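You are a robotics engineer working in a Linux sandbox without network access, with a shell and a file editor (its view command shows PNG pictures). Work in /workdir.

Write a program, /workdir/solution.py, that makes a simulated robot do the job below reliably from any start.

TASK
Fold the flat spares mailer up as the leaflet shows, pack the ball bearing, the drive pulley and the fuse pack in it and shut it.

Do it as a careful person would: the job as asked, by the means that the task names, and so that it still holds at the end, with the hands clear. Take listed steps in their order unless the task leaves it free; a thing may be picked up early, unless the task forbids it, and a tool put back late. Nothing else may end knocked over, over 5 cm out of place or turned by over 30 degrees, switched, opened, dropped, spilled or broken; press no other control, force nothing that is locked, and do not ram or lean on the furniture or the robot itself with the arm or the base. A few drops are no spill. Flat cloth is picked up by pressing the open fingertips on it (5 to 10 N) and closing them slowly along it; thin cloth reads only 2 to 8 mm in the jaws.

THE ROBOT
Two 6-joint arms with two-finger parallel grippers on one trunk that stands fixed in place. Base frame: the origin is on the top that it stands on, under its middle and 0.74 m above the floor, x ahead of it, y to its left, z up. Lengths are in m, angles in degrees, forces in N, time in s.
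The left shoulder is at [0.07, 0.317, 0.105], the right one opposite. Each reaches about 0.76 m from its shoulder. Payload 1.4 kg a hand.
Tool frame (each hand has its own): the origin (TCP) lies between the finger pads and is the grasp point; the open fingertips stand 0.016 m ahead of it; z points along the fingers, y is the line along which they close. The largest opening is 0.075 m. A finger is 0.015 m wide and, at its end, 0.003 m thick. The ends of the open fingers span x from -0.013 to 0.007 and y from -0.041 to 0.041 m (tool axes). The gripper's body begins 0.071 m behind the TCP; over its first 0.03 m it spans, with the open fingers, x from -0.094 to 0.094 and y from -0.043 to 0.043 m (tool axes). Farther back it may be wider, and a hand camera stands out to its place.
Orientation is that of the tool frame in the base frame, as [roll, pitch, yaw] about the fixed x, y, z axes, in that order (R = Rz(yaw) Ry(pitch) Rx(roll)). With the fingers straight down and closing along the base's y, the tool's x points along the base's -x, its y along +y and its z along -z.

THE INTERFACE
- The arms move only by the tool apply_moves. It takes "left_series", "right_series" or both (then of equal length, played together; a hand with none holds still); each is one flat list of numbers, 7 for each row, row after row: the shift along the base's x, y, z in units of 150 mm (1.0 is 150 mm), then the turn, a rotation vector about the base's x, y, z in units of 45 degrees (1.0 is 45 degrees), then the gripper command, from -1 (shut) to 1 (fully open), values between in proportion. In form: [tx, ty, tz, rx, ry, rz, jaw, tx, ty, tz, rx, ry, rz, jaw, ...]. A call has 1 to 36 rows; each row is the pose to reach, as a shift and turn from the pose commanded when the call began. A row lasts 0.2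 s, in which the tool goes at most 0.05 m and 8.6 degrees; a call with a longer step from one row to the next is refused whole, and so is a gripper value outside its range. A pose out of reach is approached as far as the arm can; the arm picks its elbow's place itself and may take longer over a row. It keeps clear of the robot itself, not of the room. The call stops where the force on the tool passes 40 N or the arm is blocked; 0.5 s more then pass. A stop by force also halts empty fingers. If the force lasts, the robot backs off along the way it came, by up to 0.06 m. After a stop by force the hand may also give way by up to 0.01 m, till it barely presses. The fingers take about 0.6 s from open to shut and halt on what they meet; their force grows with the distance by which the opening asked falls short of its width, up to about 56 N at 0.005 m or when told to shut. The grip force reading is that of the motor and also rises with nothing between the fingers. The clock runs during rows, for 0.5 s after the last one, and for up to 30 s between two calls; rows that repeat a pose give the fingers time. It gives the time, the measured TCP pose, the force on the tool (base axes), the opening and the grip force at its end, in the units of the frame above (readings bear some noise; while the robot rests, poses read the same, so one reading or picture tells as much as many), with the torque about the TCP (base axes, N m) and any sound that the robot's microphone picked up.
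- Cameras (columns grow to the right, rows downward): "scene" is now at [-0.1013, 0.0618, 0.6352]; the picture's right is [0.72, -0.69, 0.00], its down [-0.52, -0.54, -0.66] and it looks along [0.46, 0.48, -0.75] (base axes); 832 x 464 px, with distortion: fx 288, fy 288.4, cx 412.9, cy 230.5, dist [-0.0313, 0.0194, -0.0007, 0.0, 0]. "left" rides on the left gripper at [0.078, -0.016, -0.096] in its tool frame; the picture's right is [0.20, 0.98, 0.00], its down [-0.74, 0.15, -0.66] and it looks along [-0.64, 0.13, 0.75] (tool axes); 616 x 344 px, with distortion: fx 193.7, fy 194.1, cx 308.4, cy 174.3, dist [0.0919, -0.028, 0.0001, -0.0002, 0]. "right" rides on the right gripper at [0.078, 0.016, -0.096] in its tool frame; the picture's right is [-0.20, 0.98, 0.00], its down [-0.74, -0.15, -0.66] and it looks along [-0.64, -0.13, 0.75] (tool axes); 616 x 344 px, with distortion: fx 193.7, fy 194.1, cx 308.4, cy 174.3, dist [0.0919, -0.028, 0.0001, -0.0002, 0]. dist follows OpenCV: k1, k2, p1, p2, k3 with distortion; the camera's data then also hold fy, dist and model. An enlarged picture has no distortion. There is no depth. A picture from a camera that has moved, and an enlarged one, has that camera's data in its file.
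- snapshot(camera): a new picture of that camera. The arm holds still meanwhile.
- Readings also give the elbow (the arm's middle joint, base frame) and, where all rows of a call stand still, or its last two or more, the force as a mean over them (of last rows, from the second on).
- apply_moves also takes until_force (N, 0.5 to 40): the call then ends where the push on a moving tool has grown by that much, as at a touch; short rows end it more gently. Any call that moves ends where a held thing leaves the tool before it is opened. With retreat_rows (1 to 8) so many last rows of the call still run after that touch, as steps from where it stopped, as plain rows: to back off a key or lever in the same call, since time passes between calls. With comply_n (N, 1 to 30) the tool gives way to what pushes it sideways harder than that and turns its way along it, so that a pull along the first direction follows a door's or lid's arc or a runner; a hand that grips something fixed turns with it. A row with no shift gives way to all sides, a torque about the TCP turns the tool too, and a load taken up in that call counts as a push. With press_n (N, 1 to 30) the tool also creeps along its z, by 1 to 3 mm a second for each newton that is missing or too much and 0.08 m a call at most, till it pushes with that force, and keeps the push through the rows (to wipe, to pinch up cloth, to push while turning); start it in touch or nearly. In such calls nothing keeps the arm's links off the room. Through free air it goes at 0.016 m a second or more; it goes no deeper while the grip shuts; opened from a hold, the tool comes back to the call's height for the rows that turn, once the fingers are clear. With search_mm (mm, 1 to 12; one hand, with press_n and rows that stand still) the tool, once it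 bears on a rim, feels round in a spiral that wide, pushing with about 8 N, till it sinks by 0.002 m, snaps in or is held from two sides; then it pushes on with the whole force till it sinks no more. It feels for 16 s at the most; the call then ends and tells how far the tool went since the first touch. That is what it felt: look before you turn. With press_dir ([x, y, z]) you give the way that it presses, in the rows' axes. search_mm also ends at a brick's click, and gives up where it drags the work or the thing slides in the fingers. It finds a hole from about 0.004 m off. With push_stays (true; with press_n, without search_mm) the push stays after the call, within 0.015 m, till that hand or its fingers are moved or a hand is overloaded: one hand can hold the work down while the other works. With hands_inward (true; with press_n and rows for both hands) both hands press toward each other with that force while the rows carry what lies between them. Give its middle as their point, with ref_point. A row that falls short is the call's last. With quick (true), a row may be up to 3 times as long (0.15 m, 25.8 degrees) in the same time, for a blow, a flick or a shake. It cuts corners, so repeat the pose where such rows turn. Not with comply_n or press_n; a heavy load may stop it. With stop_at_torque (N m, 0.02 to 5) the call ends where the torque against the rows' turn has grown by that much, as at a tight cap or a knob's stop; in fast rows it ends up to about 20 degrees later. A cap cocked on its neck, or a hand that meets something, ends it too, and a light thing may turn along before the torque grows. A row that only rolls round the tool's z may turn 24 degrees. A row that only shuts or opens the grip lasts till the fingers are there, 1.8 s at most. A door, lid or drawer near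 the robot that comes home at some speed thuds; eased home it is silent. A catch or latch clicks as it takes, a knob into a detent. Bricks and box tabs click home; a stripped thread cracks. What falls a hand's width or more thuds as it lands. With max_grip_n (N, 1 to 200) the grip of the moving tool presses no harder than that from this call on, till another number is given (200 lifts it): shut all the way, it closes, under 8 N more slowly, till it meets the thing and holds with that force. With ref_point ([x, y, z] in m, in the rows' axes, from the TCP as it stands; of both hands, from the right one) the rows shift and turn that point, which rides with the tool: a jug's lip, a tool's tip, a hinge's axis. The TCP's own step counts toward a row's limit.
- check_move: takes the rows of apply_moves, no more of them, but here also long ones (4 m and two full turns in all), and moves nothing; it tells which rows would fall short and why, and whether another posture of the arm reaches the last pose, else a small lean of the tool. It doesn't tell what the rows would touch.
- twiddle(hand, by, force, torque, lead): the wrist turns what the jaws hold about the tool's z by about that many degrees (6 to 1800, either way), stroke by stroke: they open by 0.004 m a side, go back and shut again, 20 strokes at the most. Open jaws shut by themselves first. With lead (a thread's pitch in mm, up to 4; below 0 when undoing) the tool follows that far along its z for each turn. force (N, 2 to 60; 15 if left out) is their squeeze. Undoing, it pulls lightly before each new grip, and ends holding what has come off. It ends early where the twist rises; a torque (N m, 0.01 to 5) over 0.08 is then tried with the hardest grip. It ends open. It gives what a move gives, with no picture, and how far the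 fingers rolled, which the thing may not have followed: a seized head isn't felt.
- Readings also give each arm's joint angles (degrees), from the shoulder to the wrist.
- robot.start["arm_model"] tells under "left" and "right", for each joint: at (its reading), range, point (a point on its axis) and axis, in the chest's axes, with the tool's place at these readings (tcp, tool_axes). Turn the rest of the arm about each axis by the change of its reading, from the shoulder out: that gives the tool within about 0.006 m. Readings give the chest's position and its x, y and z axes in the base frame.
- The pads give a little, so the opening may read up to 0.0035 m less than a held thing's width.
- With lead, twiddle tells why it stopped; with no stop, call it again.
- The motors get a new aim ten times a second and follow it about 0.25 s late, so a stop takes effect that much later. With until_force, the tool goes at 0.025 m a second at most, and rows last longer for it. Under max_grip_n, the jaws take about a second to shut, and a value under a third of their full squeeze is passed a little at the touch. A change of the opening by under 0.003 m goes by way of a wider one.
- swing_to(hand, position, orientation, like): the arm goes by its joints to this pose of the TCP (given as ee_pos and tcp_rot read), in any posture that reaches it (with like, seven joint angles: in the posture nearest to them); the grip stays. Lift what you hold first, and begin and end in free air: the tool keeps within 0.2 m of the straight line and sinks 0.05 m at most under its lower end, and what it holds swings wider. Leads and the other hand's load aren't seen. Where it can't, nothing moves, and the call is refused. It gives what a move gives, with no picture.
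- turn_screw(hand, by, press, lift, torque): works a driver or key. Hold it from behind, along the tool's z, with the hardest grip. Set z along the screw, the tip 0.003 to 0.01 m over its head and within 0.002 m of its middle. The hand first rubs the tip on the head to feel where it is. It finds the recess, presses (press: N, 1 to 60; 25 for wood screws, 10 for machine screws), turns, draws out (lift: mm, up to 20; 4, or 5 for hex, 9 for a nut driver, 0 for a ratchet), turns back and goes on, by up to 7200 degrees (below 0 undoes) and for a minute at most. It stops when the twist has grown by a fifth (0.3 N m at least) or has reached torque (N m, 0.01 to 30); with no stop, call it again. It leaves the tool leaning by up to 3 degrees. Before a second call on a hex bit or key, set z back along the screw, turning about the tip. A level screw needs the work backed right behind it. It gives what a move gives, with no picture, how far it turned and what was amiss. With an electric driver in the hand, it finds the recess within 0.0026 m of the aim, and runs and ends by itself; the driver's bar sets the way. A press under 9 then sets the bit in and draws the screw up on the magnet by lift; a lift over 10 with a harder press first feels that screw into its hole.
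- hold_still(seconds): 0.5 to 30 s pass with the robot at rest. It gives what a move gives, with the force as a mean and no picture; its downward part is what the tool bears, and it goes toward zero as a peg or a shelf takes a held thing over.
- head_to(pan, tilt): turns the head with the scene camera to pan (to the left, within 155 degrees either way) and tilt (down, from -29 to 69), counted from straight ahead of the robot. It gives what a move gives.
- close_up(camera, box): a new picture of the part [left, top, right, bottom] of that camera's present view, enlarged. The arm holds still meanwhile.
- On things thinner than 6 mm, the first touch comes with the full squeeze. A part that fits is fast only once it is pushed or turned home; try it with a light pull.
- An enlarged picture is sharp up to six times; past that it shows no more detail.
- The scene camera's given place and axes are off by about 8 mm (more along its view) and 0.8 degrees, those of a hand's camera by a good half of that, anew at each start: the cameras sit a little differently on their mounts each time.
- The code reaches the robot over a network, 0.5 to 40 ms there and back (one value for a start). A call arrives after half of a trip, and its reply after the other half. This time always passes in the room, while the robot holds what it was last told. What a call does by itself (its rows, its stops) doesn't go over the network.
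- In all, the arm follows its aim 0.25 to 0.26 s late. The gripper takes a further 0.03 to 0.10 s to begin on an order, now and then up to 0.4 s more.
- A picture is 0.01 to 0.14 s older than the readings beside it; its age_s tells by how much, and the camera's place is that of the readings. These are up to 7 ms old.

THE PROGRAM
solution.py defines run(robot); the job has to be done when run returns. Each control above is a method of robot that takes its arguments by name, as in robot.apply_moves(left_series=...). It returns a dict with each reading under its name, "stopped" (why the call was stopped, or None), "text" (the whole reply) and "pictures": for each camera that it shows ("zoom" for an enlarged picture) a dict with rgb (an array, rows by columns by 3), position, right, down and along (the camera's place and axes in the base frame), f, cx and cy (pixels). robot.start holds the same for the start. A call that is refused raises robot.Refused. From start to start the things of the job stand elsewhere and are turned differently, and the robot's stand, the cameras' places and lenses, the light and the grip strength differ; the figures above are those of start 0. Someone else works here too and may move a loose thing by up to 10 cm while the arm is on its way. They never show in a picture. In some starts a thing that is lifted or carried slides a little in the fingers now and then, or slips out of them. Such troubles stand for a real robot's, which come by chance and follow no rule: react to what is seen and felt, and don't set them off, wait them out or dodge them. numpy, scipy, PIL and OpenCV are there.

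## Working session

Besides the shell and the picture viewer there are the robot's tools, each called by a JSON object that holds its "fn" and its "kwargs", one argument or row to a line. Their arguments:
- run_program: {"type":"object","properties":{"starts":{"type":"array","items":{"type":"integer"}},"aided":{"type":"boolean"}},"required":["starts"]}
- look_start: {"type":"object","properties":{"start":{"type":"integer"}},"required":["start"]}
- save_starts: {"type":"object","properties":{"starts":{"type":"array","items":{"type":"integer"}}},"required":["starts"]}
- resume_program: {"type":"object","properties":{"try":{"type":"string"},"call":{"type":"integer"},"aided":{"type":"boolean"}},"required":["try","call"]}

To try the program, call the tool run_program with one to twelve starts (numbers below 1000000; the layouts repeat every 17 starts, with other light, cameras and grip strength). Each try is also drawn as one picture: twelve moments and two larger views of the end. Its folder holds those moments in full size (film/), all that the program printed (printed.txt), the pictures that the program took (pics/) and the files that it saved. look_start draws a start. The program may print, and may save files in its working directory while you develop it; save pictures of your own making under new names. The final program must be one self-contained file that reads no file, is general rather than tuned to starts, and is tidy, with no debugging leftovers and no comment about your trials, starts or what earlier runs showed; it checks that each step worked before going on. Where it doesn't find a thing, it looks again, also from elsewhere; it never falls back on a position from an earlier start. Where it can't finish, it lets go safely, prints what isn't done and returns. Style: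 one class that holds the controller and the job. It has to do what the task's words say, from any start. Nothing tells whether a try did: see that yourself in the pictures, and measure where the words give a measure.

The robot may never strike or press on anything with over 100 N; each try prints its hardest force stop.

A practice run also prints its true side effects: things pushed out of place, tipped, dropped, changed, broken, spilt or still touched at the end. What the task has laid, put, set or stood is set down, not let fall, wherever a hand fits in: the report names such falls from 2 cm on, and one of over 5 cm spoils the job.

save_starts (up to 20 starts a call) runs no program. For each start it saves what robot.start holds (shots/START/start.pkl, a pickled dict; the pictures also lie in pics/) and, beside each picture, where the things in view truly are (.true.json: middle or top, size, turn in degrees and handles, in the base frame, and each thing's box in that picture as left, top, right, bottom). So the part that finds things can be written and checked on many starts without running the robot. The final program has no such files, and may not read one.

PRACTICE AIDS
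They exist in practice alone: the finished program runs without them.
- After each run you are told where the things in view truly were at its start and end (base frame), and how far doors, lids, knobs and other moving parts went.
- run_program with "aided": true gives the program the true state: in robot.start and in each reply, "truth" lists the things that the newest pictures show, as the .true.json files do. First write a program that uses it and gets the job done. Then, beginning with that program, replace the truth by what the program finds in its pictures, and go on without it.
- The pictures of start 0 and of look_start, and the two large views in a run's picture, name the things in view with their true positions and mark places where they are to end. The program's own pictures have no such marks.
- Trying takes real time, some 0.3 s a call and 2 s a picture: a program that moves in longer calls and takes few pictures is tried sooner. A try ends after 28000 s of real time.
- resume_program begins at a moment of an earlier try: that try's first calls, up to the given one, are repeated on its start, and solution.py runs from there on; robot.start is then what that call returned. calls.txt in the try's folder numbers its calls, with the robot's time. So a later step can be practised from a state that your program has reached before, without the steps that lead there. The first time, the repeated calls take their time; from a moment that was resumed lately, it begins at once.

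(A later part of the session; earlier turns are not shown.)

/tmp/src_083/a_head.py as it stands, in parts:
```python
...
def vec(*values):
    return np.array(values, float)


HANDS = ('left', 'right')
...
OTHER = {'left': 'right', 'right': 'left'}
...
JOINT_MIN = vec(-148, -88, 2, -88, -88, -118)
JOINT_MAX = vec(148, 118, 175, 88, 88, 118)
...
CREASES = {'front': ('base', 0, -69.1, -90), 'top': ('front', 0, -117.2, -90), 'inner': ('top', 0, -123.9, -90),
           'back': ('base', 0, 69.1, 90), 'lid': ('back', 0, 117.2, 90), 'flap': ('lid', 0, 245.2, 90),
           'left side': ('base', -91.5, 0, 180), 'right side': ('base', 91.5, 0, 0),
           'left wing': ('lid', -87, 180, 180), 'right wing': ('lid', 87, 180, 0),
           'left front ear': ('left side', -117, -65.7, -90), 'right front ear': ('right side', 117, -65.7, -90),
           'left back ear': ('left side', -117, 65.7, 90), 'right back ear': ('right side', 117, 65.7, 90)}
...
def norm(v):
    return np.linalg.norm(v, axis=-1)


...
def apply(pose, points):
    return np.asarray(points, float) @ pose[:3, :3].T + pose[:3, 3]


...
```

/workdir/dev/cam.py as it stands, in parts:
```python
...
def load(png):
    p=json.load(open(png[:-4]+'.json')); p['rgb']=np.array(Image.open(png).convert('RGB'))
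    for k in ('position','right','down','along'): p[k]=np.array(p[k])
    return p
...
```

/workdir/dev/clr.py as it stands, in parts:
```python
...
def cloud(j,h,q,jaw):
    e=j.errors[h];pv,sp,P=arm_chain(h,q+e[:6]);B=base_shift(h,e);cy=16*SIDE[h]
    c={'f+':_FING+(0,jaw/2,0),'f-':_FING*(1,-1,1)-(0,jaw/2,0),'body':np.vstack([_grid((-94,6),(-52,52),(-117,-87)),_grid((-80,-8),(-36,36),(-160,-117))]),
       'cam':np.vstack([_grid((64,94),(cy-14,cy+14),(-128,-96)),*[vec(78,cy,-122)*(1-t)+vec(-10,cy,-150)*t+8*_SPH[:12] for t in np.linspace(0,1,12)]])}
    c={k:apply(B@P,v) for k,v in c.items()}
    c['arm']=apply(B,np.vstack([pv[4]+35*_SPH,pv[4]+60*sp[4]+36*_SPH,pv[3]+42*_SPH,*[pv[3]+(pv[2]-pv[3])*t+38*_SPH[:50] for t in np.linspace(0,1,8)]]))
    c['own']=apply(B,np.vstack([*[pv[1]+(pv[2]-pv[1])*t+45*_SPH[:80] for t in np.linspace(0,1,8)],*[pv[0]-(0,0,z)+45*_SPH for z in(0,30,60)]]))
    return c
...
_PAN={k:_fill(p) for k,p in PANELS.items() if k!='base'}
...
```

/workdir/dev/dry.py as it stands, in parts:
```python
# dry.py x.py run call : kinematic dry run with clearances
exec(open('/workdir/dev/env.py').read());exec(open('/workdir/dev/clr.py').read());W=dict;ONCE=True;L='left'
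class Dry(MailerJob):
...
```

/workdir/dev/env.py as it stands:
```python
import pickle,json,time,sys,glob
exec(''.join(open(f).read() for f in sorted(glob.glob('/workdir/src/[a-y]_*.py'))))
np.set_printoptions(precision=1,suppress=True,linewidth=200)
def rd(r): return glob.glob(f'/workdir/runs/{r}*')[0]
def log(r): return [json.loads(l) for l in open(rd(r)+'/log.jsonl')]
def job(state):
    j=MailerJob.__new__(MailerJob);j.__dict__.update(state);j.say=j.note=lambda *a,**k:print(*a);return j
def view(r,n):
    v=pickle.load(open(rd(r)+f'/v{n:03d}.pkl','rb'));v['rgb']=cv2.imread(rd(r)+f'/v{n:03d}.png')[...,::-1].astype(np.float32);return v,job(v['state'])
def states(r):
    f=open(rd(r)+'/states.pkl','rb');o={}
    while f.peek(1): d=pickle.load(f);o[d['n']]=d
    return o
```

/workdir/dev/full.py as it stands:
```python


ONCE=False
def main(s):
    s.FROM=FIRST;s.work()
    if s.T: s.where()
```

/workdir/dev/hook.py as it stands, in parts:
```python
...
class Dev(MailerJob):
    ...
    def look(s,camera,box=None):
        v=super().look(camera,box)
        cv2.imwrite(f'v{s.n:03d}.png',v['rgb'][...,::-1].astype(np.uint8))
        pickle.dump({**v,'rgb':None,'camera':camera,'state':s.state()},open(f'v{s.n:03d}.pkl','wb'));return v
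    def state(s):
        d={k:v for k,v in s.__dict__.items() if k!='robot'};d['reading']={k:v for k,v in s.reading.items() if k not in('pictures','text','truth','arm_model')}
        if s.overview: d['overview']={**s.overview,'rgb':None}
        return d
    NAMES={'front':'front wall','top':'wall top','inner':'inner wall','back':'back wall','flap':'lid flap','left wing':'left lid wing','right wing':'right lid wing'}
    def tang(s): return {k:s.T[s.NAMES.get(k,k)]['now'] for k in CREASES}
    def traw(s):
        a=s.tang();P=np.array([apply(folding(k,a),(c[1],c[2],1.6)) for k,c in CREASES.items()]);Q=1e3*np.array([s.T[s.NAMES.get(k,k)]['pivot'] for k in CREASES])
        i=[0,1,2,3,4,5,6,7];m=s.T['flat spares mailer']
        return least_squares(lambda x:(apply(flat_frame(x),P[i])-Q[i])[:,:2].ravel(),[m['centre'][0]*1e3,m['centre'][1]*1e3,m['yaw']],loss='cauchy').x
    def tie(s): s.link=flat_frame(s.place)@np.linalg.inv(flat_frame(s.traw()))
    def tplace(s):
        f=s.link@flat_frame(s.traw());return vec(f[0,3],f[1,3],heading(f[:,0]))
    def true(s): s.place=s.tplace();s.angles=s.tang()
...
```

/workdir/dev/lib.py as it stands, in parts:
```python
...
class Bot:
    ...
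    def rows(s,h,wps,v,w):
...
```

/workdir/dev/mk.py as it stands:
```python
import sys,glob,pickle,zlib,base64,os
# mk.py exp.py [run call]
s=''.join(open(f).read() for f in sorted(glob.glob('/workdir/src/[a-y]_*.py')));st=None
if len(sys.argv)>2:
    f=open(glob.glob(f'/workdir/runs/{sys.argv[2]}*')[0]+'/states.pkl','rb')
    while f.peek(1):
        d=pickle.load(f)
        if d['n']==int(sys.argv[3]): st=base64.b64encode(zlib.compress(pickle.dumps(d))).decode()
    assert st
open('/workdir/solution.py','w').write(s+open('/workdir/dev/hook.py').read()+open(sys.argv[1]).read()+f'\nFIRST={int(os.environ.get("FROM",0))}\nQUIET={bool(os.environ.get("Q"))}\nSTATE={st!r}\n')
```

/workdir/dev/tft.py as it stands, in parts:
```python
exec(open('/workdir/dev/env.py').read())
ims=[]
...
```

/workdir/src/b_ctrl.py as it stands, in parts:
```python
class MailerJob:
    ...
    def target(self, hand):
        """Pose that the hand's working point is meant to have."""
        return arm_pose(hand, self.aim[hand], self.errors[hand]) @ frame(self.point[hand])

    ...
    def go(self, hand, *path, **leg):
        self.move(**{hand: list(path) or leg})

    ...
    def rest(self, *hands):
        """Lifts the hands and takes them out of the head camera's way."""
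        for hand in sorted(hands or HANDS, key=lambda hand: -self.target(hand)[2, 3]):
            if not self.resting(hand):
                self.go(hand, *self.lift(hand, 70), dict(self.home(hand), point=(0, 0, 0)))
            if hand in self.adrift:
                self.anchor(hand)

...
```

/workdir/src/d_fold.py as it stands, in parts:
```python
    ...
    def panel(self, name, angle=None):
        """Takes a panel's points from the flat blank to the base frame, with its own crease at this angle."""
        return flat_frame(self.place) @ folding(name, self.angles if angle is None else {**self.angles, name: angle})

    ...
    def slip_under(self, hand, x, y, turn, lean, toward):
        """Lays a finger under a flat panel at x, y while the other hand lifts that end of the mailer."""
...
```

```bash
cd /workdir; python3 - <<'EOF'
import json,glob
for f in glob.glob('/workdir/shots/12/pics/*scene*.true.json'):
    d=json.load(open(f));d=[v for v in d.values() if isinstance(v,list)][0] if isinstance(d,dict) else d
    for t in d:
        if 'mailer ' not in t['name']: print(str({k:v for k,v in t.items() if k not in('box',)})[:250])
EOF
cat > dev/spots.py <<'EOF'
# spots.py stage place... : joint margin / leaflet clearance / own-body clearance per stage
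exec(open('/workdir/dev/env.py').read());exec(open('/workdir/dev/clr.py').read())
jm=joint_margin;joint_margin=lambda q:jm(q)+(99 if sys._getframe(1).f_code.co_name=='leg' else 0)
ST=states('020')[82];import copy
def leaf(P): return np.minimum(np.maximum(P[:,1]+45,np.maximum(340-P[:,0],(P[:,2]-1.24*(P[:,0]-340))/1.593)),570-P[:,0]).min()
class Dry(MailerJob):
    def __init__(s):
        s.trim={h:np.zeros((2,6)) for h in HANDS};s.__dict__.update(copy.deepcopy(ST));s.angles=dict.fromkeys(CREASES,0.);s.clicks=2
        s.errors={h:np.zeros(18) for h in HANDS};s.m=(99,);s.l=(99,);s.o=(99,)
    def call(s,c,**k): pass
    def settle(s,*a,**k): pass
    def joints(s,h): return s.aim[h]
    def tip(s,h): return s.target(h)[:3,3]+.01
    def opening(s,h): return max(2.5,s.jaw[h])
    def lead(s,h): return s.aim[h]
    def send(s,rows):
        f=sys._getframe()
        while f.f_code.co_name in('send','move','go','ease'): f=f.f_back
        n=f.f_code.co_name.replace('_','')[:7]
        for h in rows:
            q=min((q for q,_ in rows[h]),key=jm);m=np.minimum(q-JOINT_MIN,JOINT_MAX-q)
            s.m=min(s.m,(round(m.min()),n,h[0],int(m.argmin()+1)))
            for q,jaw in rows[h][::-3]:
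                c=cloud(s,h,q,jaw);P=np.vstack([c[k] for k in('f+','f-','body','cam')])
                s.l=min(s.l,(round(leaf(np.vstack([P,c['arm']]))),n,h[0]))
                s.o=min(s.o,(round(min(norm(P[:,:2]).min()-40,cKDTree(c['own']).query(P[::5],distance_upper_bound=60)[0].min())),n,h[0]))
        s.l=min(s.l,(round(min(leaf(apply(s.panel(k),p[::4])) for k,p in _PAN.items())),n,'card'))
    def say(s,*a,**k): pass
    note=say
    def ease(s,h,*p): s.go(h,*p)
    def do(s,f,*a): f(*a);s.rest()
def stage(s,k):
    A=s.angles;h={'L':'left','R':'right'}.get(k[-1])
    if k=='sides':
        for h in HANDS: s.do(s.pry_side,h);s.do(s.raise_side,h)
        return
    A.update({f'{g} side':88 for g in HANDS})
    if k=='ears':
        for h in HANDS:
            for e in('back','front'): s.do(s.fold_ear,h,e)
        return
    A.update({n:93 for n in A if 'ear' in n})
    if k[:-1]=='front': s.slip_under(h,64,-144,165,52,90);s.do(s.raise_front,h);return s.do(s.roll_front,h)
    A.update(front=90,top=85,inner=95)
    if k[:-1]=='back': s.slip_under(h,55,270,-15,56,75);return s.do(s.raise_back,h)
    A.update(back=37,lid=0,flap=74)
    if k=='wing1':
        for h in HANDS: s.do(s.fold_wing,h,h)
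        return
    A.update({'left wing':68,'right wing':68,'back':33})
    if k=='wing2':
        for h in HANDS: s.do(s.fold_wing,OTHER[h],h)
        return
    A.update({'left wing':88,'right wing':88,'back':31});s.do(s.shut_lid,h);s.do(s.press_lid,h)
for p in sys.argv[2:]:
    o=p
    for k in sys.argv[1].split(','):
        s=Dry();s.place=vec(*eval(p))
        try: stage(s,k)
        except Failed: s.m=(-99,)
        o+=f' | {k} '+' '.join(a+':'.join(map(str,v)) for a,v in zip('JLO',(s.m,s.l,s.o)))
    print(o)
EOF
time python3 dev/spots.py sides,ears,frontR,frontL 280,15,-90 275,70,-90 275,100,-90 270,110,-95 265,125,-100 240,100,-90 240,60,-80
```

```text
{'name': 'flat spares mailer', 'centre': [0.16, 0.082, 0.002], 'size': [0.183, 0.138, 0.003], 'yaw': -65.0, 'tilt': 0, 'foot_top_z': [0.0, 0.003]}
{'name': 'ball bearing', 'centre': [0.043, -0.106, 0.009], 'size': [0.047, 0.047, 0.018], 'yaw': -71.0, 'tilt': 0, 'foot_top_z': [0.0, 0.018]}
{'name': 'drive pulley', 'centre': [0.002, 0.481, 0.009], 'size': [0.044, 0.044, 0.018], 'yaw': -38.0, 'tilt': 0, 'foot_top_z': [0.0, 0.018]}
{'name': 'fuse pack', 'centre': [0.145, -0.188, 0.009], 'size': [0.07, 0.04, 0.018], 'yaw': -38.0, 'tilt': 0, 'foot_top_z': [0.0, 0.018]}
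{'name': 'leaflet', 'centre': [0.454, -0.246, 0.133], 'size': [0.42, 0.193, 0.265], 'yaw': -88.0, 'tilt': 0, 'foot_top_z': [0.0, 0.265]}
{'name': 'parts carton', 'centre': [0.487, 0.53, 0.032], 'size': [0.075, 0.11, 0.055], 'yaw': -90.0, 'tilt': 0, 'foot_top_z': [0.004, 0.059]}
{'name': 'parts bin', 'centre': [0.475, 0.53, 0.038], 'size': [0.112, 0.17, 0.075], 'yaw': -92.0, 'tilt': 0, 'foot_top_z': [0.0, 0.075]}
280,15,-90 | sides J12:holddow:r:4 L-67:holddow:card O45:holddow:r | ears J7:pinchfo:l:4 L-67:foldear:card O43:pinchfo:l | frontR J8:slipund:r:3 L-67:holddow:card O44:slipund:r | frontL J5:slipund:l:3 L-67:holddow:card O32:slipund:l
275,70,-90 | sides J12:holddow:r:4 L-23:holddow:card O45:rest:r | ears J2:pinchfo:l:4 L-13:pinchfo:r O36:pinchfo:r | frontR J12:slipund:r:4 L-12:holddow:card O16:slipund:r | frontL J1:slipund:l:6 L-12:holddow:card O1:slipund:l
275,100,-90 | sides J12:holddow:r:4 L-21:raisesi:r O44:raisesi:l | ears J-3:pinchfo:l:6 L-2:pinchfo:r O18:pinchfo:l | frontR J12:slipund:r:4 L10:holddow:card O2:raisefr:r | frontL J-46:slipund:l:6 L10:holddow:card O1:raisefr:l
270,110,-95 | sides J11:rest:l:4 L-1:raisesi:r O44:rest:l | ears J-11:pinchfo:l:6 L9:pinchfo:r O2:pinchfo:l | frontR J12:slipund:r:4 L10:holddow:card O-19:slipund:r | frontL J-59:slipund:l:6 L10:holddow:card O1:slipund:l
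265,125,-100 | sides J6:rest:l:4 L7:holddow:card O42:rest:l | ears J-20:pinchfo:l:6 L7:foldear:card O1:pinchfo:l | frontR J12:slipund:r:4 L7:holddow:card O-39:slipund:r | frontL J-60:raisefr:l:6 L7:holddow:card O0:slipund:l
240,100,-90 | sides J11:rest:l:4 L7:holddow:card O23:raisesi:l | ears J3:pinchfo:l:6 L16:pinchfo:r O-3:pinchfo:r | frontR J12:slipund:r:4 L18:holddow:card O-29:raisefr:r | frontL J-33:slipund:l:6 L18:holddow:card O1:rollfro:l
240,60,-80 | sides J12:holddow:r:4 L-25:raisesi:r O1:raisesi:l | ears J7:pinchfo:r:6 L5:pinchfo:r O26:pinchfo:r | frontR J11:slipund:r:3 L10:holddow:card O18:slipund:r | frontL J4:slipund:l:3 L10:holddow:card O6:raisefr:l
real	0m20.051s
user	0m20.042s
sys	0m0.131s
```

```bash
cd /workdir; sed -i 's/P\[:,1\]+45,np.maximum(340-P\[:,0\],(P\[:,2\]-1.24\*(P\[:,0\]-340))\/1.593)/P[:,1]+38,np.maximum(349-.035*P[:,1]-P[:,0],(P[:,2]-1.37*(P[:,0]-345+.035*P[:,1]))\/1.7)/' dev/spots.py; grep "def leaf" dev/spots.py
G=$(python3 -c "print(' '.join(f'{x},{y},{w}' for x in (220,240,260) for y in range(20,111,15) for w in (-95,-88,-81,-74,-67)))"); H=$(python3 -c "print(' '.join(f'{x},{y},{w}' for x in (170,195,220,245) for y in range(0,121,30) for w in (-100,-90,-80,-70,-60)))")
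(OMP_NUM_THREADS=1 nice python3 dev/spots.py sides,ears,frontR,frontL $G > /tmp/spotsA.txt; OMP_NUM_THREADS=1 nice python3 dev/spots.py backR,backL,wing1,wing2,shutR,shutL $H > /tmp/spotsB.txt) > /tmp/spots.err 2>&1 &
FROM=0 Q=1 python3 dev/mk.py dev/full.py; rm -rf /tmp/src_084; cp -r src /tmp/src_084
```

```text
def leaf(P): return np.minimum(np.maximum(P[:,1]+38,np.maximum(349-.035*P[:,1]-P[:,0],(P[:,2]-1.37*(P[:,0]-345+.035*P[:,1]))/1.7)),570-P[:,0]).min()
```

{"fn": "run_program", "kwargs": {
  "starts": [5,14,28,13,20,34,35,36,40,41,44,37],
  "aided": true
}}

```text
start 5: the program ran to its end; ended at 1110 s after 469 calls; force stops 0; side effects: none; picture: runs/084_start5/film.png
truly, at the start (base frame, m): flat spares mailer middle [0.223, 0.298, 0.002], turned 98.0 degrees; ball bearing middle [0.293, 0.485, 0.009], turned -24.0 degrees; flat spares mailer inside top [0.222, 0.298, 0.003], turned 98.0 degrees; drive pulley middle [0.34, 0.026, 0.009], turned 76.0 degrees; fuse pack middle [0.4, 0.509, 0.009], turned 132.0 degrees; leaflet middle [0.048, 0.646, 0.133], turned 94.0 degrees; flat spares mailer right side middle [0.208, 0.412, 0.002], turned to 0.0 degrees (shut 90.0, open 0.0); flat spares mailer right front ear middle [0.302, 0.425, 0.002], turned to -0.0 degrees (shut 90.0, open 0.0); flat spares mailer right back ear middle [0.116, 0.4, 0.002], turned to 0.0 degrees (shut 90.0, open 0.0); flat spares mailer right lid wing middle [0.027, 0.377, 0.002], turned to 0.0 degrees (shut 90.0, open 0.0); flat spares mailer front wall middle [0.316, 0.31, 0.002], turned to -0.0 degrees (shut 90.0, open 0.0); flat spares mailer back wall middle [0.131, 0.285, 0.002], turned to -0.0 degrees (shut 90.0, open 0.0); flat spares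 mailer wall top middle [0.343, 0.314, 0.002], turned to -0.0 degrees (shut 90.0, open 0.0); flat spares mailer inner wall middle [0.369, 0.318, 0.002], turned to -0.0 degrees (shut 90.0, open 0.0); flat spares mailer lid middle [0.044, 0.274, 0.002], turned to -0.0 degrees (shut 90.0, open 0.0); flat spares mailer lid flap middle [-0.039, 0.262, 0.002], turned to 0.0 degrees (shut 90.0, open 0.0)
truly, at the end (base frame, m): flat spares mailer middle [0.287, 0.023, 0.002], turned -93.0 degrees; ball bearing middle [0.269, 0.064, 0.012], turned -68.0 degrees; flat spares mailer inside top [0.288, 0.023, 0.003], turned -93.0 degrees; drive pulley middle [0.272, -0.014, 0.012], turned 12.0 degrees; fuse pack middle [0.318, 0.019, 0.012], turned -90.0 degrees; flat spares mailer left side middle [0.292, 0.114, 0.026], turned to 90.2 degrees (shut 90.0, open 0.0); flat spares mailer left lid wing middle [0.297, 0.11, 0.028], turned to 88.1 degrees (shut 90.0, open 0.0); flat spares mailer left back ear middle [0.356, 0.084, 0.025], turned to 89.4 degrees (shut 90.0, open 0.0); flat spares mailer right side middle [0.281, -0.068, 0.026], turned to 89.8 degrees (shut 90.0, open 0.0); flat spares mailer right lid wing middle [0.287, -0.064, 0.028], turned to 89.4 degrees (shut 90.0, open 0.0); flat spares mailer wall top middle [0.221, 0.027, 0.05], turned to 83.0 degrees (shut 90.0, open 0.0); flat spares mailer lid middle [0.294, 0.023, 0.046], turned to 95.4 degrees (shut 90.0, open 0.0); flat spares mailer right front ear middle [0.217, -0.035, 0.026], turned to 89.6 degrees (shut 90.0, open 0.0); flat spares mailer inner wall middle [0.225, 0.027, 0.027], turned to 96.1 degrees (shut 90.0, open 0.0); flat spares mailer lid flap middle [0.229, 0.026, 0.023], turned to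 84.3 degrees (shut 90.0, open 0.0); flat spares mailer front wall middle [0.217, 0.027, 0.026], turned to 89.4 degrees (shut 90.0, open 0.0)
truly, parts that move: flat spares mailer right side turns from 90 (shut) to 0 (open) degrees: 0 at the start, 0 to 149.7 on the way, 89.8 at the end; flat spares mailer right front ear turns from 90 (shut) to 0 (open) degrees: -0 at the start, -40.6 to 158.3 on the way, 89.6 at the end; flat spares mailer right back ear turns from 90 (shut) to 0 (open) degrees: 0 at the start, -40.6 to 155.7 on the way, 91.8 at the end; flat spares mailer right lid wing turns from 90 (shut) to 0 (open) degrees: 0 at the start, 0 to 151.4 on the way, 89.4 at the end; flat spares mailer front wall turns from 90 (shut) to 0 (open) degrees: -0 at the start, -0 to 90.7 on the way, 89.4 at the end; flat spares mailer back wall turns from 90 (shut) to 0 (open) degrees: -0 at the start, -0.9 to 87.5 on the way, 87.5 at the end; flat spares mailer wall top turns from 90 (shut) to 0 (open) degrees: -0 at the start, -0.2 to 84.9 on the way, 83 at the end; flat spares mailer inner wall turns from 90 (shut) to 0 (open) degrees: -0 at the start, -0 to 135 on the way, 96.1 at the end
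The mailer is folded, packed and shut.

start 14: the program ran to its end; ended at 1117 s after 464 calls; force stops 0; side effects: none; picture: runs/084_start14/film.png
truly, at the start (base frame, m): flat spares mailer middle [0.269, 0.29, 0.002], turned 70.0 degrees; ball bearing middle [0.242, 0.493, 0.009], turned 123.0 degrees; flat spares mailer inside top [0.268, 0.29, 0.003], turned 70.0 degrees; drive pulley middle [0.238, 0.101, 0.009], turned 144.0 degrees; fuse pack middle [0.149, 0.597, 0.009], turned -25.0 degrees; flat spares mailer wall top middle [0.383, 0.248, 0.002], turned to -0.0 degrees (shut 90.0, open 0.0); flat spares mailer front wall middle [0.357, 0.258, 0.002], turned to -0.0 degrees (shut 90.0, open 0.0); flat spares mailer inner wall middle [0.408, 0.239, 0.002], turned to -0.0 degrees (shut 90.0, open 0.0); flat spares mailer right front ear middle [0.398, 0.366, 0.002], turned to -0.0 degrees (shut 90.0, open 0.0); flat spares mailer right side middle [0.309, 0.398, 0.002], turned to 0.0 degrees (shut 90.0, open 0.0); flat spares mailer left front ear middle [0.319, 0.149, 0.002], turned to -0.0 degrees (shut 90.0, open 0.0); flat spares mailer left side middle [0.23, 0.181, 0.002], turned to 0.0 degrees (shut 90.0, open 0.0); flat spares mailer back wall middle [0.182, 0.322, 0.002], turned to -0.0 degrees (shut 90.0, open 0.0); flat spares mailer right back ear middle [0.222, 0.43, 0.002], turned to 0.0 degrees (shut 90.0, open 0.0); flat spares mailer left back ear middle [0.143, 0.213, 0.002], turned to 0.0 degrees (shut 90.0, open 0.0); flat spares mailer lid middle [0.099, 0.352, 0.002], turned to -0.0 degrees (shut 90.0, open 0.0)
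truly, at the end (base frame, m): flat spares mailer middle [0.287, 0.012, 0.002], turned -93.0 degrees; ball bearing middle [0.274, 0.054, 0.012], turned 79.0 degrees; flat spares mailer inside top [0.289, 0.012, 0.003], turned -93.0 degrees; drive pulley middle [0.272, -0.026, 0.012], turned 41.0 degrees; fuse pack middle [0.321, 0.009, 0.012], turned -92.0 degrees; flat spares mailer left side middle [0.292, 0.104, 0.026], turned to 89.8 degrees (shut 90.0, open 0.0); flat spares mailer left lid wing middle [0.297, 0.099, 0.029], turned to 90.4 degrees (shut 90.0, open 0.0); flat spares mailer right side middle [0.282, -0.079, 0.026], turned to 89.7 degrees (shut 90.0, open 0.0); flat spares mailer right lid wing middle [0.287, -0.075, 0.029], turned to 89.2 degrees (shut 90.0, open 0.0); flat spares mailer left front ear middle [0.225, 0.078, 0.026], turned to 89.6 degrees (shut 90.0, open 0.0); flat spares mailer right front ear middle [0.218, -0.046, 0.026], turned to 89.6 degrees (shut 90.0, open 0.0); flat spares mailer right back ear middle [0.35, -0.056, 0.026], turned to 89.4 degrees (shut 90.0, open 0.0); flat spares mailer left back ear middle [0.357, 0.073, 0.026], turned to 89.4 degrees (shut 90.0, open 0.0); flat spares mailer wall top middle [0.221, 0.016, 0.05], turned to 83.5 degrees (shut 90.0, open 0.0); flat spares mailer lid middle [0.294, 0.012, 0.047], turned to 94.4 degrees (shut 90.0, open 0.0); flat spares mailer inner wall middle [0.225, 0.016, 0.027], turned to 95.6 degrees (shut 90.0, open 0.0)
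truly, parts that move: flat spares mailer wall top turns from 90 (shut) to 0 (open) degrees: -0 at the start, -0.2 to 85.4 on the way, 83.5 at the end; flat spares mailer front wall turns from 90 (shut) to 0 (open) degrees: -0 at the start, -0 to 90.7 on the way, 89.4 at the end; flat spares mailer inner wall turns from 90 (shut) to 0 (open) degrees: -0 at the start, -0 to 139.1 on the way, 95.6 at the end; flat spares mailer right front ear turns from 90 (shut) to 0 (open) degrees: -0 at the start, -32.2 to 157.9 on the way, 89.6 at the end; flat spares mailer right side turns from 90 (shut) to 0 (open) degrees: 0 at the start, 0 to 147.7 on the way, 89.7 at the end; flat spares mailer left front ear turns from 90 (shut) to 0 (open) degrees: -0 at the start, -31.4 to 158.7 on the way, 89.6 at the end; flat spares mailer left side turns from 90 (shut) to 0 (open) degrees: 0 at the start, 0 to 147.5 on the way, 89.8 at the end; flat spares mailer back wall turns from 90 (shut) to 0 (open) degrees: -0 at the start, -0.9 to 87.5 on the way, 87.5 at the end
The mailer is folded, packed and shut.

start 28: the program ran to its end; ended at 1094 s after 470 calls; force stops 0; side effects: none; picture: runs/084_start28/film.png
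truly, at the start (base frame, m): flat spares mailer middle [0.339, 0.046, 0.002], turned 49.0 degrees; ball bearing middle [0.626, 0.148, 0.009], turned -39.0 degrees; flat spares mailer inside top [0.337, 0.047, 0.003], turned 49.0 degrees; drive pulley middle [0.221, -0.181, 0.009], turned -166.0 degrees; fuse pack middle [0.43, 0.354, 0.009], turned -70.0 degrees; flat spares mailer right back ear middle [0.343, 0.194, 0.002], turned to 0.0 degrees (shut 90.0, open 0.0); flat spares mailer right lid wing middle [0.267, 0.246, 0.002], turned to 0.0 degrees (shut 90.0, open 0.0); flat spares mailer right side middle [0.414, 0.134, 0.002], turned to 0.0 degrees (shut 90.0, open 0.0); flat spares mailer left front ear middle [0.336, -0.103, 0.002], turned to -0.0 degrees (shut 90.0, open 0.0); flat spares mailer back wall middle [0.268, 0.107, 0.002], turned to -0.0 degrees (shut 90.0, open 0.0); flat spares mailer lid middle [0.201, 0.164, 0.002], turned to -0.0 degrees (shut 90.0, open 0.0); flat spares mailer right front ear middle [0.486, 0.072, 0.002], turned to -0.0 degrees (shut 90.0, open 0.0); flat spares mailer inner wall middle [0.451, -0.05, 0.002], turned to -0.0 degrees (shut 90.0, open 0.0); flat spares mailer wall top middle [0.43, -0.032, 0.002], turned to -0.0 degrees (shut 90.0, open 0.0); flat spares mailer lid flap middle [0.137, 0.218, 0.002], turned to 0.0 degrees (shut 90.0, open 0.0); flat spares mailer front wall middle [0.409, -0.015, 0.002], turned to -0.0 degrees (shut 90.0, open 0.0)
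truly, at the end (base frame, m): flat spares mailer middle [0.284, 0.012, 0.002], turned -93.0 degrees; ball bearing middle [0.268, 0.051, 0.012], turned -82.0 degrees; flat spares mailer inside top [0.286, 0.012, 0.003], turned -93.0 degrees; drive pulley middle [0.269, -0.027, 0.012], turned 131.0 degrees; fuse pack middle [0.316, 0.009, 0.012], turned 87.0 degrees; flat spares mailer left side middle [0.29, 0.103, 0.026], turned to 89.9 degrees (shut 90.0, open 0.0); flat spares mailer left lid wing middle [0.295, 0.099, 0.028], turned to 88.6 degrees (shut 90.0, open 0.0); flat spares mailer left front ear middle [0.222, 0.078, 0.026], turned to 89.6 degrees (shut 90.0, open 0.0); flat spares mailer right side middle [0.279, -0.08, 0.026], turned to 89.8 degrees (shut 90.0, open 0.0); flat spares mailer right lid wing middle [0.285, -0.076, 0.028], turned to 89.8 degrees (shut 90.0, open 0.0); flat spares mailer left back ear middle [0.354, 0.072, 0.026], turned to 89.4 degrees (shut 90.0, open 0.0); flat spares mailer right front ear middle [0.215, -0.047, 0.026], turned to 89.6 degrees (shut 90.0, open 0.0); flat spares mailer right back ear middle [0.347, -0.057, 0.026], turned to 89.4 degrees (shut 90.0, open 0.0); flat spares mailer wall top middle [0.219, 0.015, 0.05], turned to 83.6 degrees (shut 90.0, open 0.0); flat spares mailer lid middle [0.292, 0.011, 0.046], turned to 95.3 degrees (shut 90.0, open 0.0); flat spares mailer inner wall middle [0.222, 0.015, 0.027], turned to 95.4 degrees (shut 90.0, open 0.0)
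truly, parts that move: flat spares mailer right back ear turns from 90 (shut) to 0 (open) degrees: 0 at the start, -43.3 to 156.6 on the way, 89.4 at the end; flat spares mailer right lid wing turns from 90 (shut) to 0 (open) degrees: 0 at the start, 0 to 151.9 on the way, 89.8 at the end; flat spares mailer right side turns from 90 (shut) to 0 (open) degrees: 0 at the start, -0.1 to 150.4 on the way, 89.8 at the end; flat spares mailer left front ear turns from 90 (shut) to 0 (open) degrees: -0 at the start, -40.8 to 158.1 on the way, 89.6 at the end; flat spares mailer back wall turns from 90 (shut) to 0 (open) degrees: -0 at the start, -0.9 to 87.5 on the way, 87.5 at the end; flat spares mailer lid turns from 90 (shut) to 0 (open) degrees: -0 at the start, -1.4 to 95.4 on the way, 95.3 at the end; flat spares mailer right front ear turns from 90 (shut) to 0 (open) degrees: -0 at the start, -43.4 to 157.9 on the way, 89.6 at the end; flat spares mailer inner wall turns from 90 (shut) to 0 (open) degrees: -0 at the start, -0 to 138.9 on the way, 95.4 at the end
The mailer is folded, packed and shut.

start 13: the program ran to its end; ended at 1144 s after 462 calls; force stops 0; side effects: none; picture: runs/084_start13/film.png
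truly, at the start (base frame, m): flat spares mailer middle [0.223, 0.242, 0.002], turned 95.0 degrees; ball bearing middle [0.364, 0.515, 0.009], turned -45.0 degrees; flat spares mailer inside top [0.221, 0.242, 0.003], turned 95.0 degrees; drive pulley middle [0.414, 0.117, 0.009], turned 46.0 degrees; fuse pack middle [0.282, 0.604, 0.009], turned -65.0 degrees; flat spares mailer inner wall middle [0.37, 0.255, 0.002], turned to -0.0 degrees (shut 90.0, open 0.0); flat spares mailer wall top middle [0.343, 0.253, 0.002], turned to -0.0 degrees (shut 90.0, open 0.0); flat spares mailer front wall middle [0.316, 0.25, 0.002], turned to -0.0 degrees (shut 90.0, open 0.0); flat spares mailer right front ear middle [0.307, 0.366, 0.002], turned to -0.0 degrees (shut 90.0, open 0.0); flat spares mailer left front ear middle [0.328, 0.135, 0.002], turned to -0.0 degrees (shut 90.0, open 0.0); flat spares mailer right side middle [0.213, 0.357, 0.002], turned to 0.0 degrees (shut 90.0, open 0.0); flat spares mailer left side middle [0.233, 0.127, 0.002], turned to 0.0 degrees (shut 90.0, open 0.0); flat spares mailer back wall middle [0.13, 0.234, 0.002], turned to -0.0 degrees (shut 90.0, open 0.0); flat spares mailer left back ear middle [0.141, 0.119, 0.002], turned to 0.0 degrees (shut 90.0, open 0.0); flat spares mailer lid middle [0.042, 0.226, 0.002], turned to -0.0 degrees (shut 90.0, open 0.0); flat spares mailer right lid wing middle [0.03, 0.33, 0.002], turned to 0.0 degrees (shut 90.0, open 0.0)
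truly, at the end (base frame, m): flat spares mailer middle [0.286, 0.005, 0.002], turned -89.0 degrees; ball bearing middle [0.268, 0.044, 0.012], turned 176.0 degrees; flat spares mailer inside top [0.288, 0.005, 0.003], turned -89.0 degrees; drive pulley middle [0.275, -0.033, 0.012], turned -36.0 degrees; fuse pack middle [0.318, 0.005, 0.012], turned 91.0 degrees; flat spares mailer right side middle [0.288, -0.086, 0.026], turned to 89.8 degrees (shut 90.0, open 0.0); flat spares mailer right lid wing middle [0.293, -0.082, 0.028], turned to 90.0 degrees (shut 90.0, open 0.0); flat spares mailer left side middle [0.285, 0.096, 0.026], turned to 90.4 degrees (shut 90.0, open 0.0); flat spares mailer left lid wing middle [0.29, 0.092, 0.028], turned to 90.2 degrees (shut 90.0, open 0.0); flat spares mailer right front ear middle [0.222, -0.058, 0.026], turned to 89.6 degrees (shut 90.0, open 0.0); flat spares mailer left front ear middle [0.219, 0.066, 0.025], turned to 89.6 degrees (shut 90.0, open 0.0); flat spares mailer right back ear middle [0.354, -0.058, 0.026], turned to 89.4 degrees (shut 90.0, open 0.0); flat spares mailer left back ear middle [0.351, 0.071, 0.025], turned to 89.4 degrees (shut 90.0, open 0.0); flat spares mailer wall top middle [0.22, 0.004, 0.05], turned to 82.6 degrees (shut 90.0, open 0.0); flat spares mailer lid middle [0.294, 0.005, 0.046], turned to 95.3 degrees (shut 90.0, open 0.0); flat spares mailer inner wall middle [0.224, 0.004, 0.027], turned to 96.5 degrees (shut 90.0, open 0.0)
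truly, parts that move: flat spares mailer inner wall turns from 90 (shut) to 0 (open) degrees: -0 at the start, -0 to 139.8 on the way, 96.5 at the end; flat spares mailer wall top turns from 90 (shut) to 0 (open) degrees: -0 at the start, -0.1 to 84.3 on the way, 82.6 at the end; flat spares mailer front wall turns from 90 (shut) to 0 (open) degrees: -0 at the start, -0 to 90.7 on the way, 89.4 at the end; flat spares mailer right front ear turns from 90 (shut) to 0 (open) degrees: -0 at the start, -34 to 158.3 on the way, 89.6 at the end; flat spares mailer left front ear turns from 90 (shut) to 0 (open) degrees: -0 at the start, -36.7 to 157.9 on the way, 89.6 at the end; flat spares mailer right side turns from 90 (shut) to 0 (open) degrees: 0 at the start, 0 to 148.1 on the way, 89.8 at the end; flat spares mailer left side turns from 90 (shut) to 0 (open) degrees: 0 at the start, 0 to 148.7 on the way, 90.4 at the end; flat spares mailer back wall turns from 90 (shut) to 0 (open) degrees: -0 at the start, -0.9 to 87.6 on the way, 87.6 at the end
The mailer is folded, packed and shut.

start 20: the program ran to its end; ended at 1212 s after 534 calls; force stops 0; side effects: none; picture: runs/084_start20/film.png
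truly, at the start (base frame, m): flat spares mailer middle [0.251, -0.016, 0.002], turned 106.0 degrees; ball bearing middle [0.285, 0.24, 0.009], turned 78.0 degrees; flat spares mailer inside top [0.25, -0.017, 0.003], turned 106.0 degrees; drive pulley middle [0.282, -0.204, 0.009], turned -61.0 degrees; fuse pack middle [0.197, 0.356, 0.009], turned -122.0 degrees; flat spares mailer right front ear middle [0.31, 0.121, 0.002], turned to -0.0 degrees (shut 90.0, open 0.0); flat spares mailer left front ear middle [0.375, -0.101, 0.002], turned to -0.0 degrees (shut 90.0, open 0.0); flat spares mailer left side middle [0.283, -0.127, 0.002], turned to 0.0 degrees (shut 90.0, open 0.0); flat spares mailer left back ear middle [0.194, -0.153, 0.002], turned to 0.0 degrees (shut 90.0, open 0.0); flat spares mailer right side middle [0.219, 0.095, 0.002], turned to 0.0 degrees (shut 90.0, open 0.0); flat spares mailer inner wall middle [0.393, 0.025, 0.002], turned to -0.0 degrees (shut 90.0, open 0.0); flat spares mailer wall top middle [0.367, 0.017, 0.002], turned to -0.0 degrees (shut 90.0, open 0.0); flat spares mailer front wall middle [0.341, 0.01, 0.002], turned to -0.0 degrees (shut 90.0, open 0.0); flat spares mailer left lid wing middle [0.104, -0.168, 0.002], turned to 0.0 degrees (shut 90.0, open 0.0); flat spares mailer back wall middle [0.162, -0.042, 0.002], turned to -0.0 degrees (shut 90.0, open 0.0); flat spares mailer right back ear middle [0.13, 0.069, 0.002], turned to 0.0 degrees (shut 90.0, open 0.0)
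truly, at the end (base frame, m): flat spares mailer middle [0.283, 0.006, 0.002], turned -95.0 degrees; ball bearing middle [0.259, 0.044, 0.012], turned 99.0 degrees; flat spares mailer inside top [0.284, 0.006, 0.003], turned -95.0 degrees; drive pulley middle [0.257, -0.037, 0.012], turned -23.0 degrees; fuse pack middle [0.305, -0.002, 0.012], turned 85.0 degrees; flat spares mailer right side middle [0.274, -0.086, 0.026], turned to 88.9 degrees (shut 90.0, open 0.0); flat spares mailer left side middle [0.291, 0.097, 0.026], turned to 88.9 degrees (shut 90.0, open 0.0); flat spares mailer right lid wing middle [0.385, -0.091, 0.105], turned to 87.9 degrees (shut 90.0, open 0.0); flat spares mailer right back ear middle [0.341, -0.065, 0.026], turned to 93.0 degrees (shut 90.0, open 0.0); flat spares mailer left lid wing middle [0.405, 0.093, 0.104], turned to 52.8 degrees (shut 90.0, open 0.0); flat spares mailer right front ear middle [0.211, -0.051, 0.026], turned to 89.6 degrees (shut 90.0, open 0.0); flat spares mailer left back ear middle [0.352, 0.065, 0.026], turned to 93.9 degrees (shut 90.0, open 0.0); flat spares mailer wall top middle [0.217, 0.012, 0.05], turned to 84.1 degrees (shut 90.0, open 0.0); flat spares mailer inner wall middle [0.221, 0.011, 0.027], turned to 95.0 degrees (shut 90.0, open 0.0); flat spares mailer front wall middle [0.214, 0.012, 0.026], turned to 89.4 degrees (shut 90.0, open 0.0); flat spares mailer lid middle [0.408, -0.005, 0.096], turned to 22.9 degrees (shut 90.0, open 0.0)
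truly, parts that move: flat spares mailer right front ear turns from 90 (shut) to 0 (open) degrees: -0 at the start, -30.4 to 155.1 on the way, 89.6 at the end; flat spares mailer left front ear turns from 90 (shut) to 0 (open) degrees: -0 at the start, -68.3 to 154.9 on the way, 89.6 at the end; flat spares mailer left side turns from 90 (shut) to 0 (open) degrees: 0 at the start, 0 to 157.6 on the way, 88.9 at the end; flat spares mailer left back ear turns from 90 (shut) to 0 (open) degrees: 0 at the start, -68.3 to 157.8 on the way, 93.9 at the end; flat spares mailer right side turns from 90 (shut) to 0 (open) degrees: 0 at the start, 0 to 147.3 on the way, 88.9 at the end; flat spares mailer inner wall turns from 90 (shut) to 0 (open) degrees: -0 at the start, -0 to 140.1 on the way, 95 at the end; flat spares mailer wall top turns from 90 (shut) to 0 (open) degrees: -0 at the start, -0 to 85.5 on the way, 84.1 at the end; flat spares mailer front wall turns from 90 (shut) to 0 (open) degrees: -0 at the start, -0.1 to 90.7 on the way, 89.4 at the end
A step was cut short: the fingers missed the left wing
again 487 shut
again 502 shut
again 517 shut
Stopped: the lid does not stay shut. Not done: shutting the lid.

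start 34: the program ran to its end; ended at 733 s after 299 calls; force stops 0; side effects: kit box inner is still touched; picture: runs/084_start34/film.png
truly, at the start (base frame, m): flat spares mailer middle [0.2, 0.208, 0.002], turned 95.0 degrees; ball bearing middle [0.303, 0.433, 0.009], turned 164.0 degrees; flat spares mailer inside top [0.198, 0.208, 0.003], turned 95.0 degrees; drive pulley middle [0.269, 0.004, 0.009], turned 158.0 degrees; fuse pack middle [0.357, 0.532, 0.009], turned -174.0 degrees; leaflet middle [-0.041, 0.591, 0.133], turned 78.0 degrees; flat spares mailer right side middle [0.19, 0.323, 0.002], turned to 0.0 degrees (shut 90.0, open 0.0); flat spares mailer right back ear middle [0.098, 0.315, 0.002], turned to 0.0 degrees (shut 90.0, open 0.0); flat spares mailer right front ear middle [0.284, 0.331, 0.002], turned to -0.0 degrees (shut 90.0, open 0.0); flat spares mailer right lid wing middle [0.007, 0.297, 0.002], turned to 0.0 degrees (shut 90.0, open 0.0); flat spares mailer back wall middle [0.107, 0.2, 0.002], turned to -0.0 degrees (shut 90.0, open 0.0); flat spares mailer front wall middle [0.293, 0.216, 0.002], turned to -0.0 degrees (shut 90.0, open 0.0); flat spares mailer wall top middle [0.32, 0.218, 0.002], turned to -0.0 degrees (shut 90.0, open 0.0); flat spares mailer inner wall middle [0.347, 0.221, 0.002], turned to -0.0 degrees (shut 90.0, open 0.0); flat spares mailer lid middle [0.019, 0.192, 0.002], turned to -0.0 degrees (shut 90.0, open 0.0); flat spares mailer left front ear middle [0.304, 0.101, 0.002], turned to -0.0 degrees (shut 90.0, open 0.0)
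truly, at the end (base frame, m): flat spares mailer middle [0.293, -0.389, 0.007], turned 170.0 degrees; ball bearing middle [0.303, 0.433, 0.009], turned 164.0 degrees; flat spares mailer inside top [0.292, -0.391, 0.008], turned 170.0 degrees; drive pulley middle [0.193, 0.419, 0.009], turned -81.0 degrees; fuse pack middle [0.357, 0.532, 0.009], turned -174.0 degrees; flat spares mailer right front ear middle [0.245, -0.332, 0.061], turned to 93.1 degrees (shut 90.0, open 0.0); flat spares mailer inner wall middle [0.312, -0.331, 0.1], turned to 76.6 degrees (shut 90.0, open 0.0); flat spares mailer wall top middle [0.314, -0.312, 0.085], turned to 1.3 degrees (shut 90.0, open 0.0); flat spares mailer front wall middle [0.31, -0.32, 0.059], turned to 44.9 degrees (shut 90.0, open 0.0); flat spares mailer right side middle [0.203, -0.383, 0.037], turned to 90.1 degrees (shut 90.0, open 0.0); flat spares mailer left front ear middle [0.367, -0.353, 0.051], turned to 91.4 degrees (shut 90.0, open 0.0); flat spares mailer right back ear middle [0.217, -0.445, 0.007], turned to 92.1 degrees (shut 90.0, open 0.0); flat spares mailer left side middle [0.383, -0.416, 0.021], turned to 89.3 degrees (shut 90.0, open 0.0); flat spares mailer left back ear middle [0.343, -0.469, -0.004], turned to 91.6 degrees (shut 90.0, open 0.0); flat spares mailer back wall middle [0.274, -0.471, -0.034], turned to -2.6 degrees (shut 90.0, open 0.0); flat spares mailer right lid wing middle [0.153, -0.529, -0.069], turned to 0.5 degrees (shut 90.0, open 0.0)
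truly, parts that move: flat spares mailer right side turns from 90 (shut) to 0 (open) degrees: 0 at the start, 0 to 157 on the way, 90.1 at the end; flat spares mailer right back ear turns from 90 (shut) to 0 (open) degrees: 0 at the start, -66.1 to 156 on the way, 92.1 at the end; flat spares mailer right front ear turns from 90 (shut) to 0 (open) degrees: -0 at the start, -66.1 to 156.2 on the way, 93.1 at the end; flat spares mailer right lid wing turns from 90 (shut) to 0 (open) degrees: 0 at the start, 0 to 0.5 on the way, 0.5 at the end; flat spares mailer back wall turns from 90 (shut) to 0 (open) degrees: -0 at the start, -2.6 to 1.5 on the way, -2.6 at the end; flat spares mailer front wall turns from 90 (shut) to 0 (open) degrees: -0 at the start, -0.1 to 90.7 on the way, 44.9 at the end; flat spares mailer wall top turns from 90 (shut) to 0 (open) degrees: -0 at the start, -0 to 11.8 on the way, 1.3 at the end; flat spares mailer inner wall turns from 90 (shut) to 0 (open) degrees: -0 at the start, -0 to 136.5 on the way, 76.6 at the end
Stopped: the mailer is not to be made out. Not done: the front wall, the back wall and the flap, the wings, packing the parts, shutting the lid.

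start 35: the program ran to its end; ended at 1165 s after 514 calls; force stops 0; side effects: none; picture: runs/084_start35/film.png
truly, at the start (base frame, m): flat spares mailer middle [0.145, -0.132, 0.002], turned 98.0 degrees; ball bearing middle [0.367, 0.086, 0.009], turned -63.0 degrees; flat spares mailer inside top [0.143, -0.132, 0.003], turned 98.0 degrees; drive pulley middle [0.378, -0.23, 0.009], turned -45.0 degrees; fuse pack middle [0.344, 0.182, 0.009], turned -97.0 degrees; flat spares mailer left front ear middle [0.255, -0.233, 0.002], turned to -0.0 degrees (shut 90.0, open 0.0); flat spares mailer inner wall middle [0.291, -0.111, 0.002], turned to -0.0 degrees (shut 90.0, open 0.0); flat spares mailer wall top middle [0.264, -0.115, 0.002], turned to -0.0 degrees (shut 90.0, open 0.0); flat spares mailer front wall middle [0.237, -0.119, 0.002], turned to -0.0 degrees (shut 90.0, open 0.0); flat spares mailer left side middle [0.161, -0.246, 0.002], turned to 0.0 degrees (shut 90.0, open 0.0); flat spares mailer left back ear middle [0.069, -0.259, 0.002], turned to 0.0 degrees (shut 90.0, open 0.0); flat spares mailer right front ear middle [0.223, -0.004, 0.002], turned to -0.0 degrees (shut 90.0, open 0.0); flat spares mailer back wall middle [0.052, -0.145, 0.002], turned to -0.0 degrees (shut 90.0, open 0.0); flat spares mailer right side middle [0.129, -0.017, 0.002], turned to 0.0 degrees (shut 90.0, open 0.0); flat spares mailer left lid wing middle [-0.023, -0.261, 0.002], turned to 0.0 degrees (shut 90.0, open 0.0)
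truly, at the end (base frame, m): flat spares mailer middle [0.282, 0.004, 0.002], turned -95.0 degrees; ball bearing middle [0.267, 0.043, 0.012], turned 51.0 degrees; flat spares mailer inside top [0.284, 0.004, 0.003], turned -95.0 degrees; drive pulley middle [0.263, -0.038, 0.012], turned 29.0 degrees; fuse pack middle [0.316, 0.0, 0.012], turned -94.0 degrees; flat spares mailer left side middle [0.291, 0.096, 0.026], turned to 89.7 degrees (shut 90.0, open 0.0); flat spares mailer left lid wing middle [0.295, 0.091, 0.028], turned to 90.1 degrees (shut 90.0, open 0.0); flat spares mailer right side middle [0.274, -0.087, 0.026], turned to 89.8 degrees (shut 90.0, open 0.0); flat spares mailer right lid wing middle [0.28, -0.083, 0.028], turned to 89.9 degrees (shut 90.0, open 0.0); flat spares mailer left back ear middle [0.354, 0.063, 0.026], turned to 89.4 degrees (shut 90.0, open 0.0); flat spares mailer right back ear middle [0.342, -0.066, 0.026], turned to 89.4 degrees (shut 90.0, open 0.0); flat spares mailer right front ear middle [0.211, -0.052, 0.026], turned to 89.6 degrees (shut 90.0, open 0.0); flat spares mailer wall top middle [0.217, 0.01, 0.05], turned to 82.9 degrees (shut 90.0, open 0.0); flat spares mailer lid middle [0.289, 0.004, 0.046], turned to 95.3 degrees (shut 90.0, open 0.0); flat spares mailer inner wall middle [0.22, 0.01, 0.027], turned to 96.2 degrees (shut 90.0, open 0.0); flat spares mailer lid flap middle [0.225, 0.01, 0.023], turned to 84.3 degrees (shut 90.0, open 0.0)
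truly, parts that move: flat spares mailer left front ear turns from 90 (shut) to 0 (open) degrees: -0 at the start, -29.6 to 157.9 on the way, 89.6 at the end; flat spares mailer inner wall turns from 90 (shut) to 0 (open) degrees: -0 at the start, -0 to 138.7 on the way, 96.2 at the end; flat spares mailer wall top turns from 90 (shut) to 0 (open) degrees: -0 at the start, -0 to 84.8 on the way, 82.9 at the end; flat spares mailer front wall turns from 90 (shut) to 0 (open) degrees: -0 at the start, -0.1 to 90.7 on the way, 89.4 at the end; flat spares mailer left side turns from 90 (shut) to 0 (open) degrees: 0 at the start, 0 to 147.1 on the way, 89.7 at the end; flat spares mailer left back ear turns from 90 (shut) to 0 (open) degrees: 0 at the start, -29.5 to 155.6 on the way, 89.4 at the end; flat spares mailer right front ear turns from 90 (shut) to 0 (open) degrees: -0 at the start, -30.6 to 158.4 on the way, 89.6 at the end; flat spares mailer back wall turns from 90 (shut) to 0 (open) degrees: -0 at the start, -0.9 to 87.6 on the way, 87.6 at the end
The mailer is folded, packed and shut.

start 36: the program ran to its end; ended at 1081 s after 477 calls; force stops 0; side effects: none; picture: runs/084_start36/film.png
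truly, at the start (base frame, m): flat spares mailer middle [0.254, 0.2, 0.002], turned 94.0 degrees; ball bearing middle [0.405, 0.453, 0.009], turned 162.0 degrees; flat spares mailer inside top [0.252, 0.199, 0.003], turned 94.0 degrees; drive pulley middle [0.432, -0.058, 0.009], turned 132.0 degrees; fuse pack middle [0.292, 0.459, 0.009], turned -107.0 degrees; leaflet middle [0.094, 0.65, 0.133], turned 77.0 degrees; flat spares mailer right side middle [0.245, 0.315, 0.002], turned to 0.0 degrees (shut 90.0, open 0.0); flat spares mailer right back ear middle [0.153, 0.308, 0.002], turned to 0.0 degrees (shut 90.0, open 0.0); flat spares mailer right front ear middle [0.34, 0.322, 0.002], turned to -0.0 degrees (shut 90.0, open 0.0); flat spares mailer right lid wing middle [0.062, 0.291, 0.002], turned to 0.0 degrees (shut 90.0, open 0.0); flat spares mailer left front ear middle [0.357, 0.091, 0.002], turned to -0.0 degrees (shut 90.0, open 0.0); flat spares mailer left side middle [0.262, 0.084, 0.002], turned to 0.0 degrees (shut 90.0, open 0.0); flat spares mailer back wall middle [0.161, 0.193, 0.002], turned to -0.0 degrees (shut 90.0, open 0.0)
truly, at the end (base frame, m): flat spares mailer middle [0.283, 0.012, 0.002], turned -90.0 degrees; ball bearing middle [0.265, 0.051, 0.012], turned 43.0 degrees; flat spares mailer inside top [0.284, 0.012, 0.003], turned -90.0 degrees; drive pulley middle [0.06, -0.14, 0.009], turned -165.0 degrees; fuse pack middle [0.292, 0.459, 0.009], turned -107.0 degrees; flat spares mailer left side middle [0.283, 0.104, 0.026], turned to 89.2 degrees (shut 90.0, open 0.0); flat spares mailer left front ear middle [0.217, 0.075, 0.026], turned to 89.6 degrees (shut 90.0, open 0.0); flat spares mailer right side middle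 [0.283, -0.08, 0.026], turned to 89.0 degrees (shut 90.0, open 0.0); flat spares mailer left back ear middle [0.347, 0.077, 0.026], turned to 92.3 degrees (shut 90.0, open 0.0); flat spares mailer right front ear middle [0.217, -0.051, 0.026], turned to 89.6 degrees (shut 90.0, open 0.0); flat spares mailer left lid wing middle [0.44, 0.099, 0.078], turned to 89.4 degrees (shut 90.0, open 0.0); flat spares mailer right back ear middle [0.347, -0.053, 0.026], turned to 92.3 degrees (shut 90.0, open 0.0); flat spares mailer wall top middle [0.217, 0.012, 0.05], turned to 84.4 degrees (shut 90.0, open 0.0); flat spares mailer right lid wing middle [0.44, -0.075, 0.078], turned to 91.1 degrees (shut 90.0, open 0.0); flat spares mailer inner wall middle [0.22, 0.012, 0.027], turned to 94.7 degrees (shut 90.0, open 0.0); flat spares mailer front wall middle [0.213, 0.012, 0.026], turned to 89.4 degrees (shut 90.0, open 0.0)
truly, parts that move: flat spares mailer right side turns from 90 (shut) to 0 (open) degrees: 0 at the start, 0 to 148.5 on the way, 89 at the end; flat spares mailer right back ear turns from 90 (shut) to 0 (open) degrees: 0 at the start, -35.6 to 156.5 on the way, 92.3 at the end; flat spares mailer right front ear turns from 90 (shut) to 0 (open) degrees: -0 at the start, -35.7 to 156.9 on the way, 89.6 at the end; flat spares mailer right lid wing turns from 90 (shut) to 0 (open) degrees: 0 at the start, 0 to 153.1 on the way, 91.1 at the end; flat spares mailer left front ear turns from 90 (shut) to 0 (open) degrees: -0 at the start, -31.9 to 157.3 on the way, 89.6 at the end; flat spares mailer left side turns from 90 (shut) to 0 (open) degrees: 0 at the start, 0 to 147.6 on the way, 89.2 at the end; flat spares mailer back wall turns from 90 (shut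) to 0 (open) degrees: -0 at the start, -0.9 to 86.8 on the way, 33 at the end; flat spares mailer left back ear turns from 90 (shut) to 0 (open) degrees: 0 at the start, -31.9 to 156.5 on the way, 92.3 at the end
A step was cut short: a hand fell short of its path
A step was cut short: a hand fell short of its path
A step was cut short: a hand fell short of its path
A step was cut short: a hand fell short of its path
A step was cut short: a hand fell short of its path
Stopped: the drive pulley would not go into the mailer. Not done: packing the parts, shutting the lid.

start 40: the program ran to its end; ended at 584 s after 330 calls; force stops 0; side effects: none; picture: runs/084_start40/film.png
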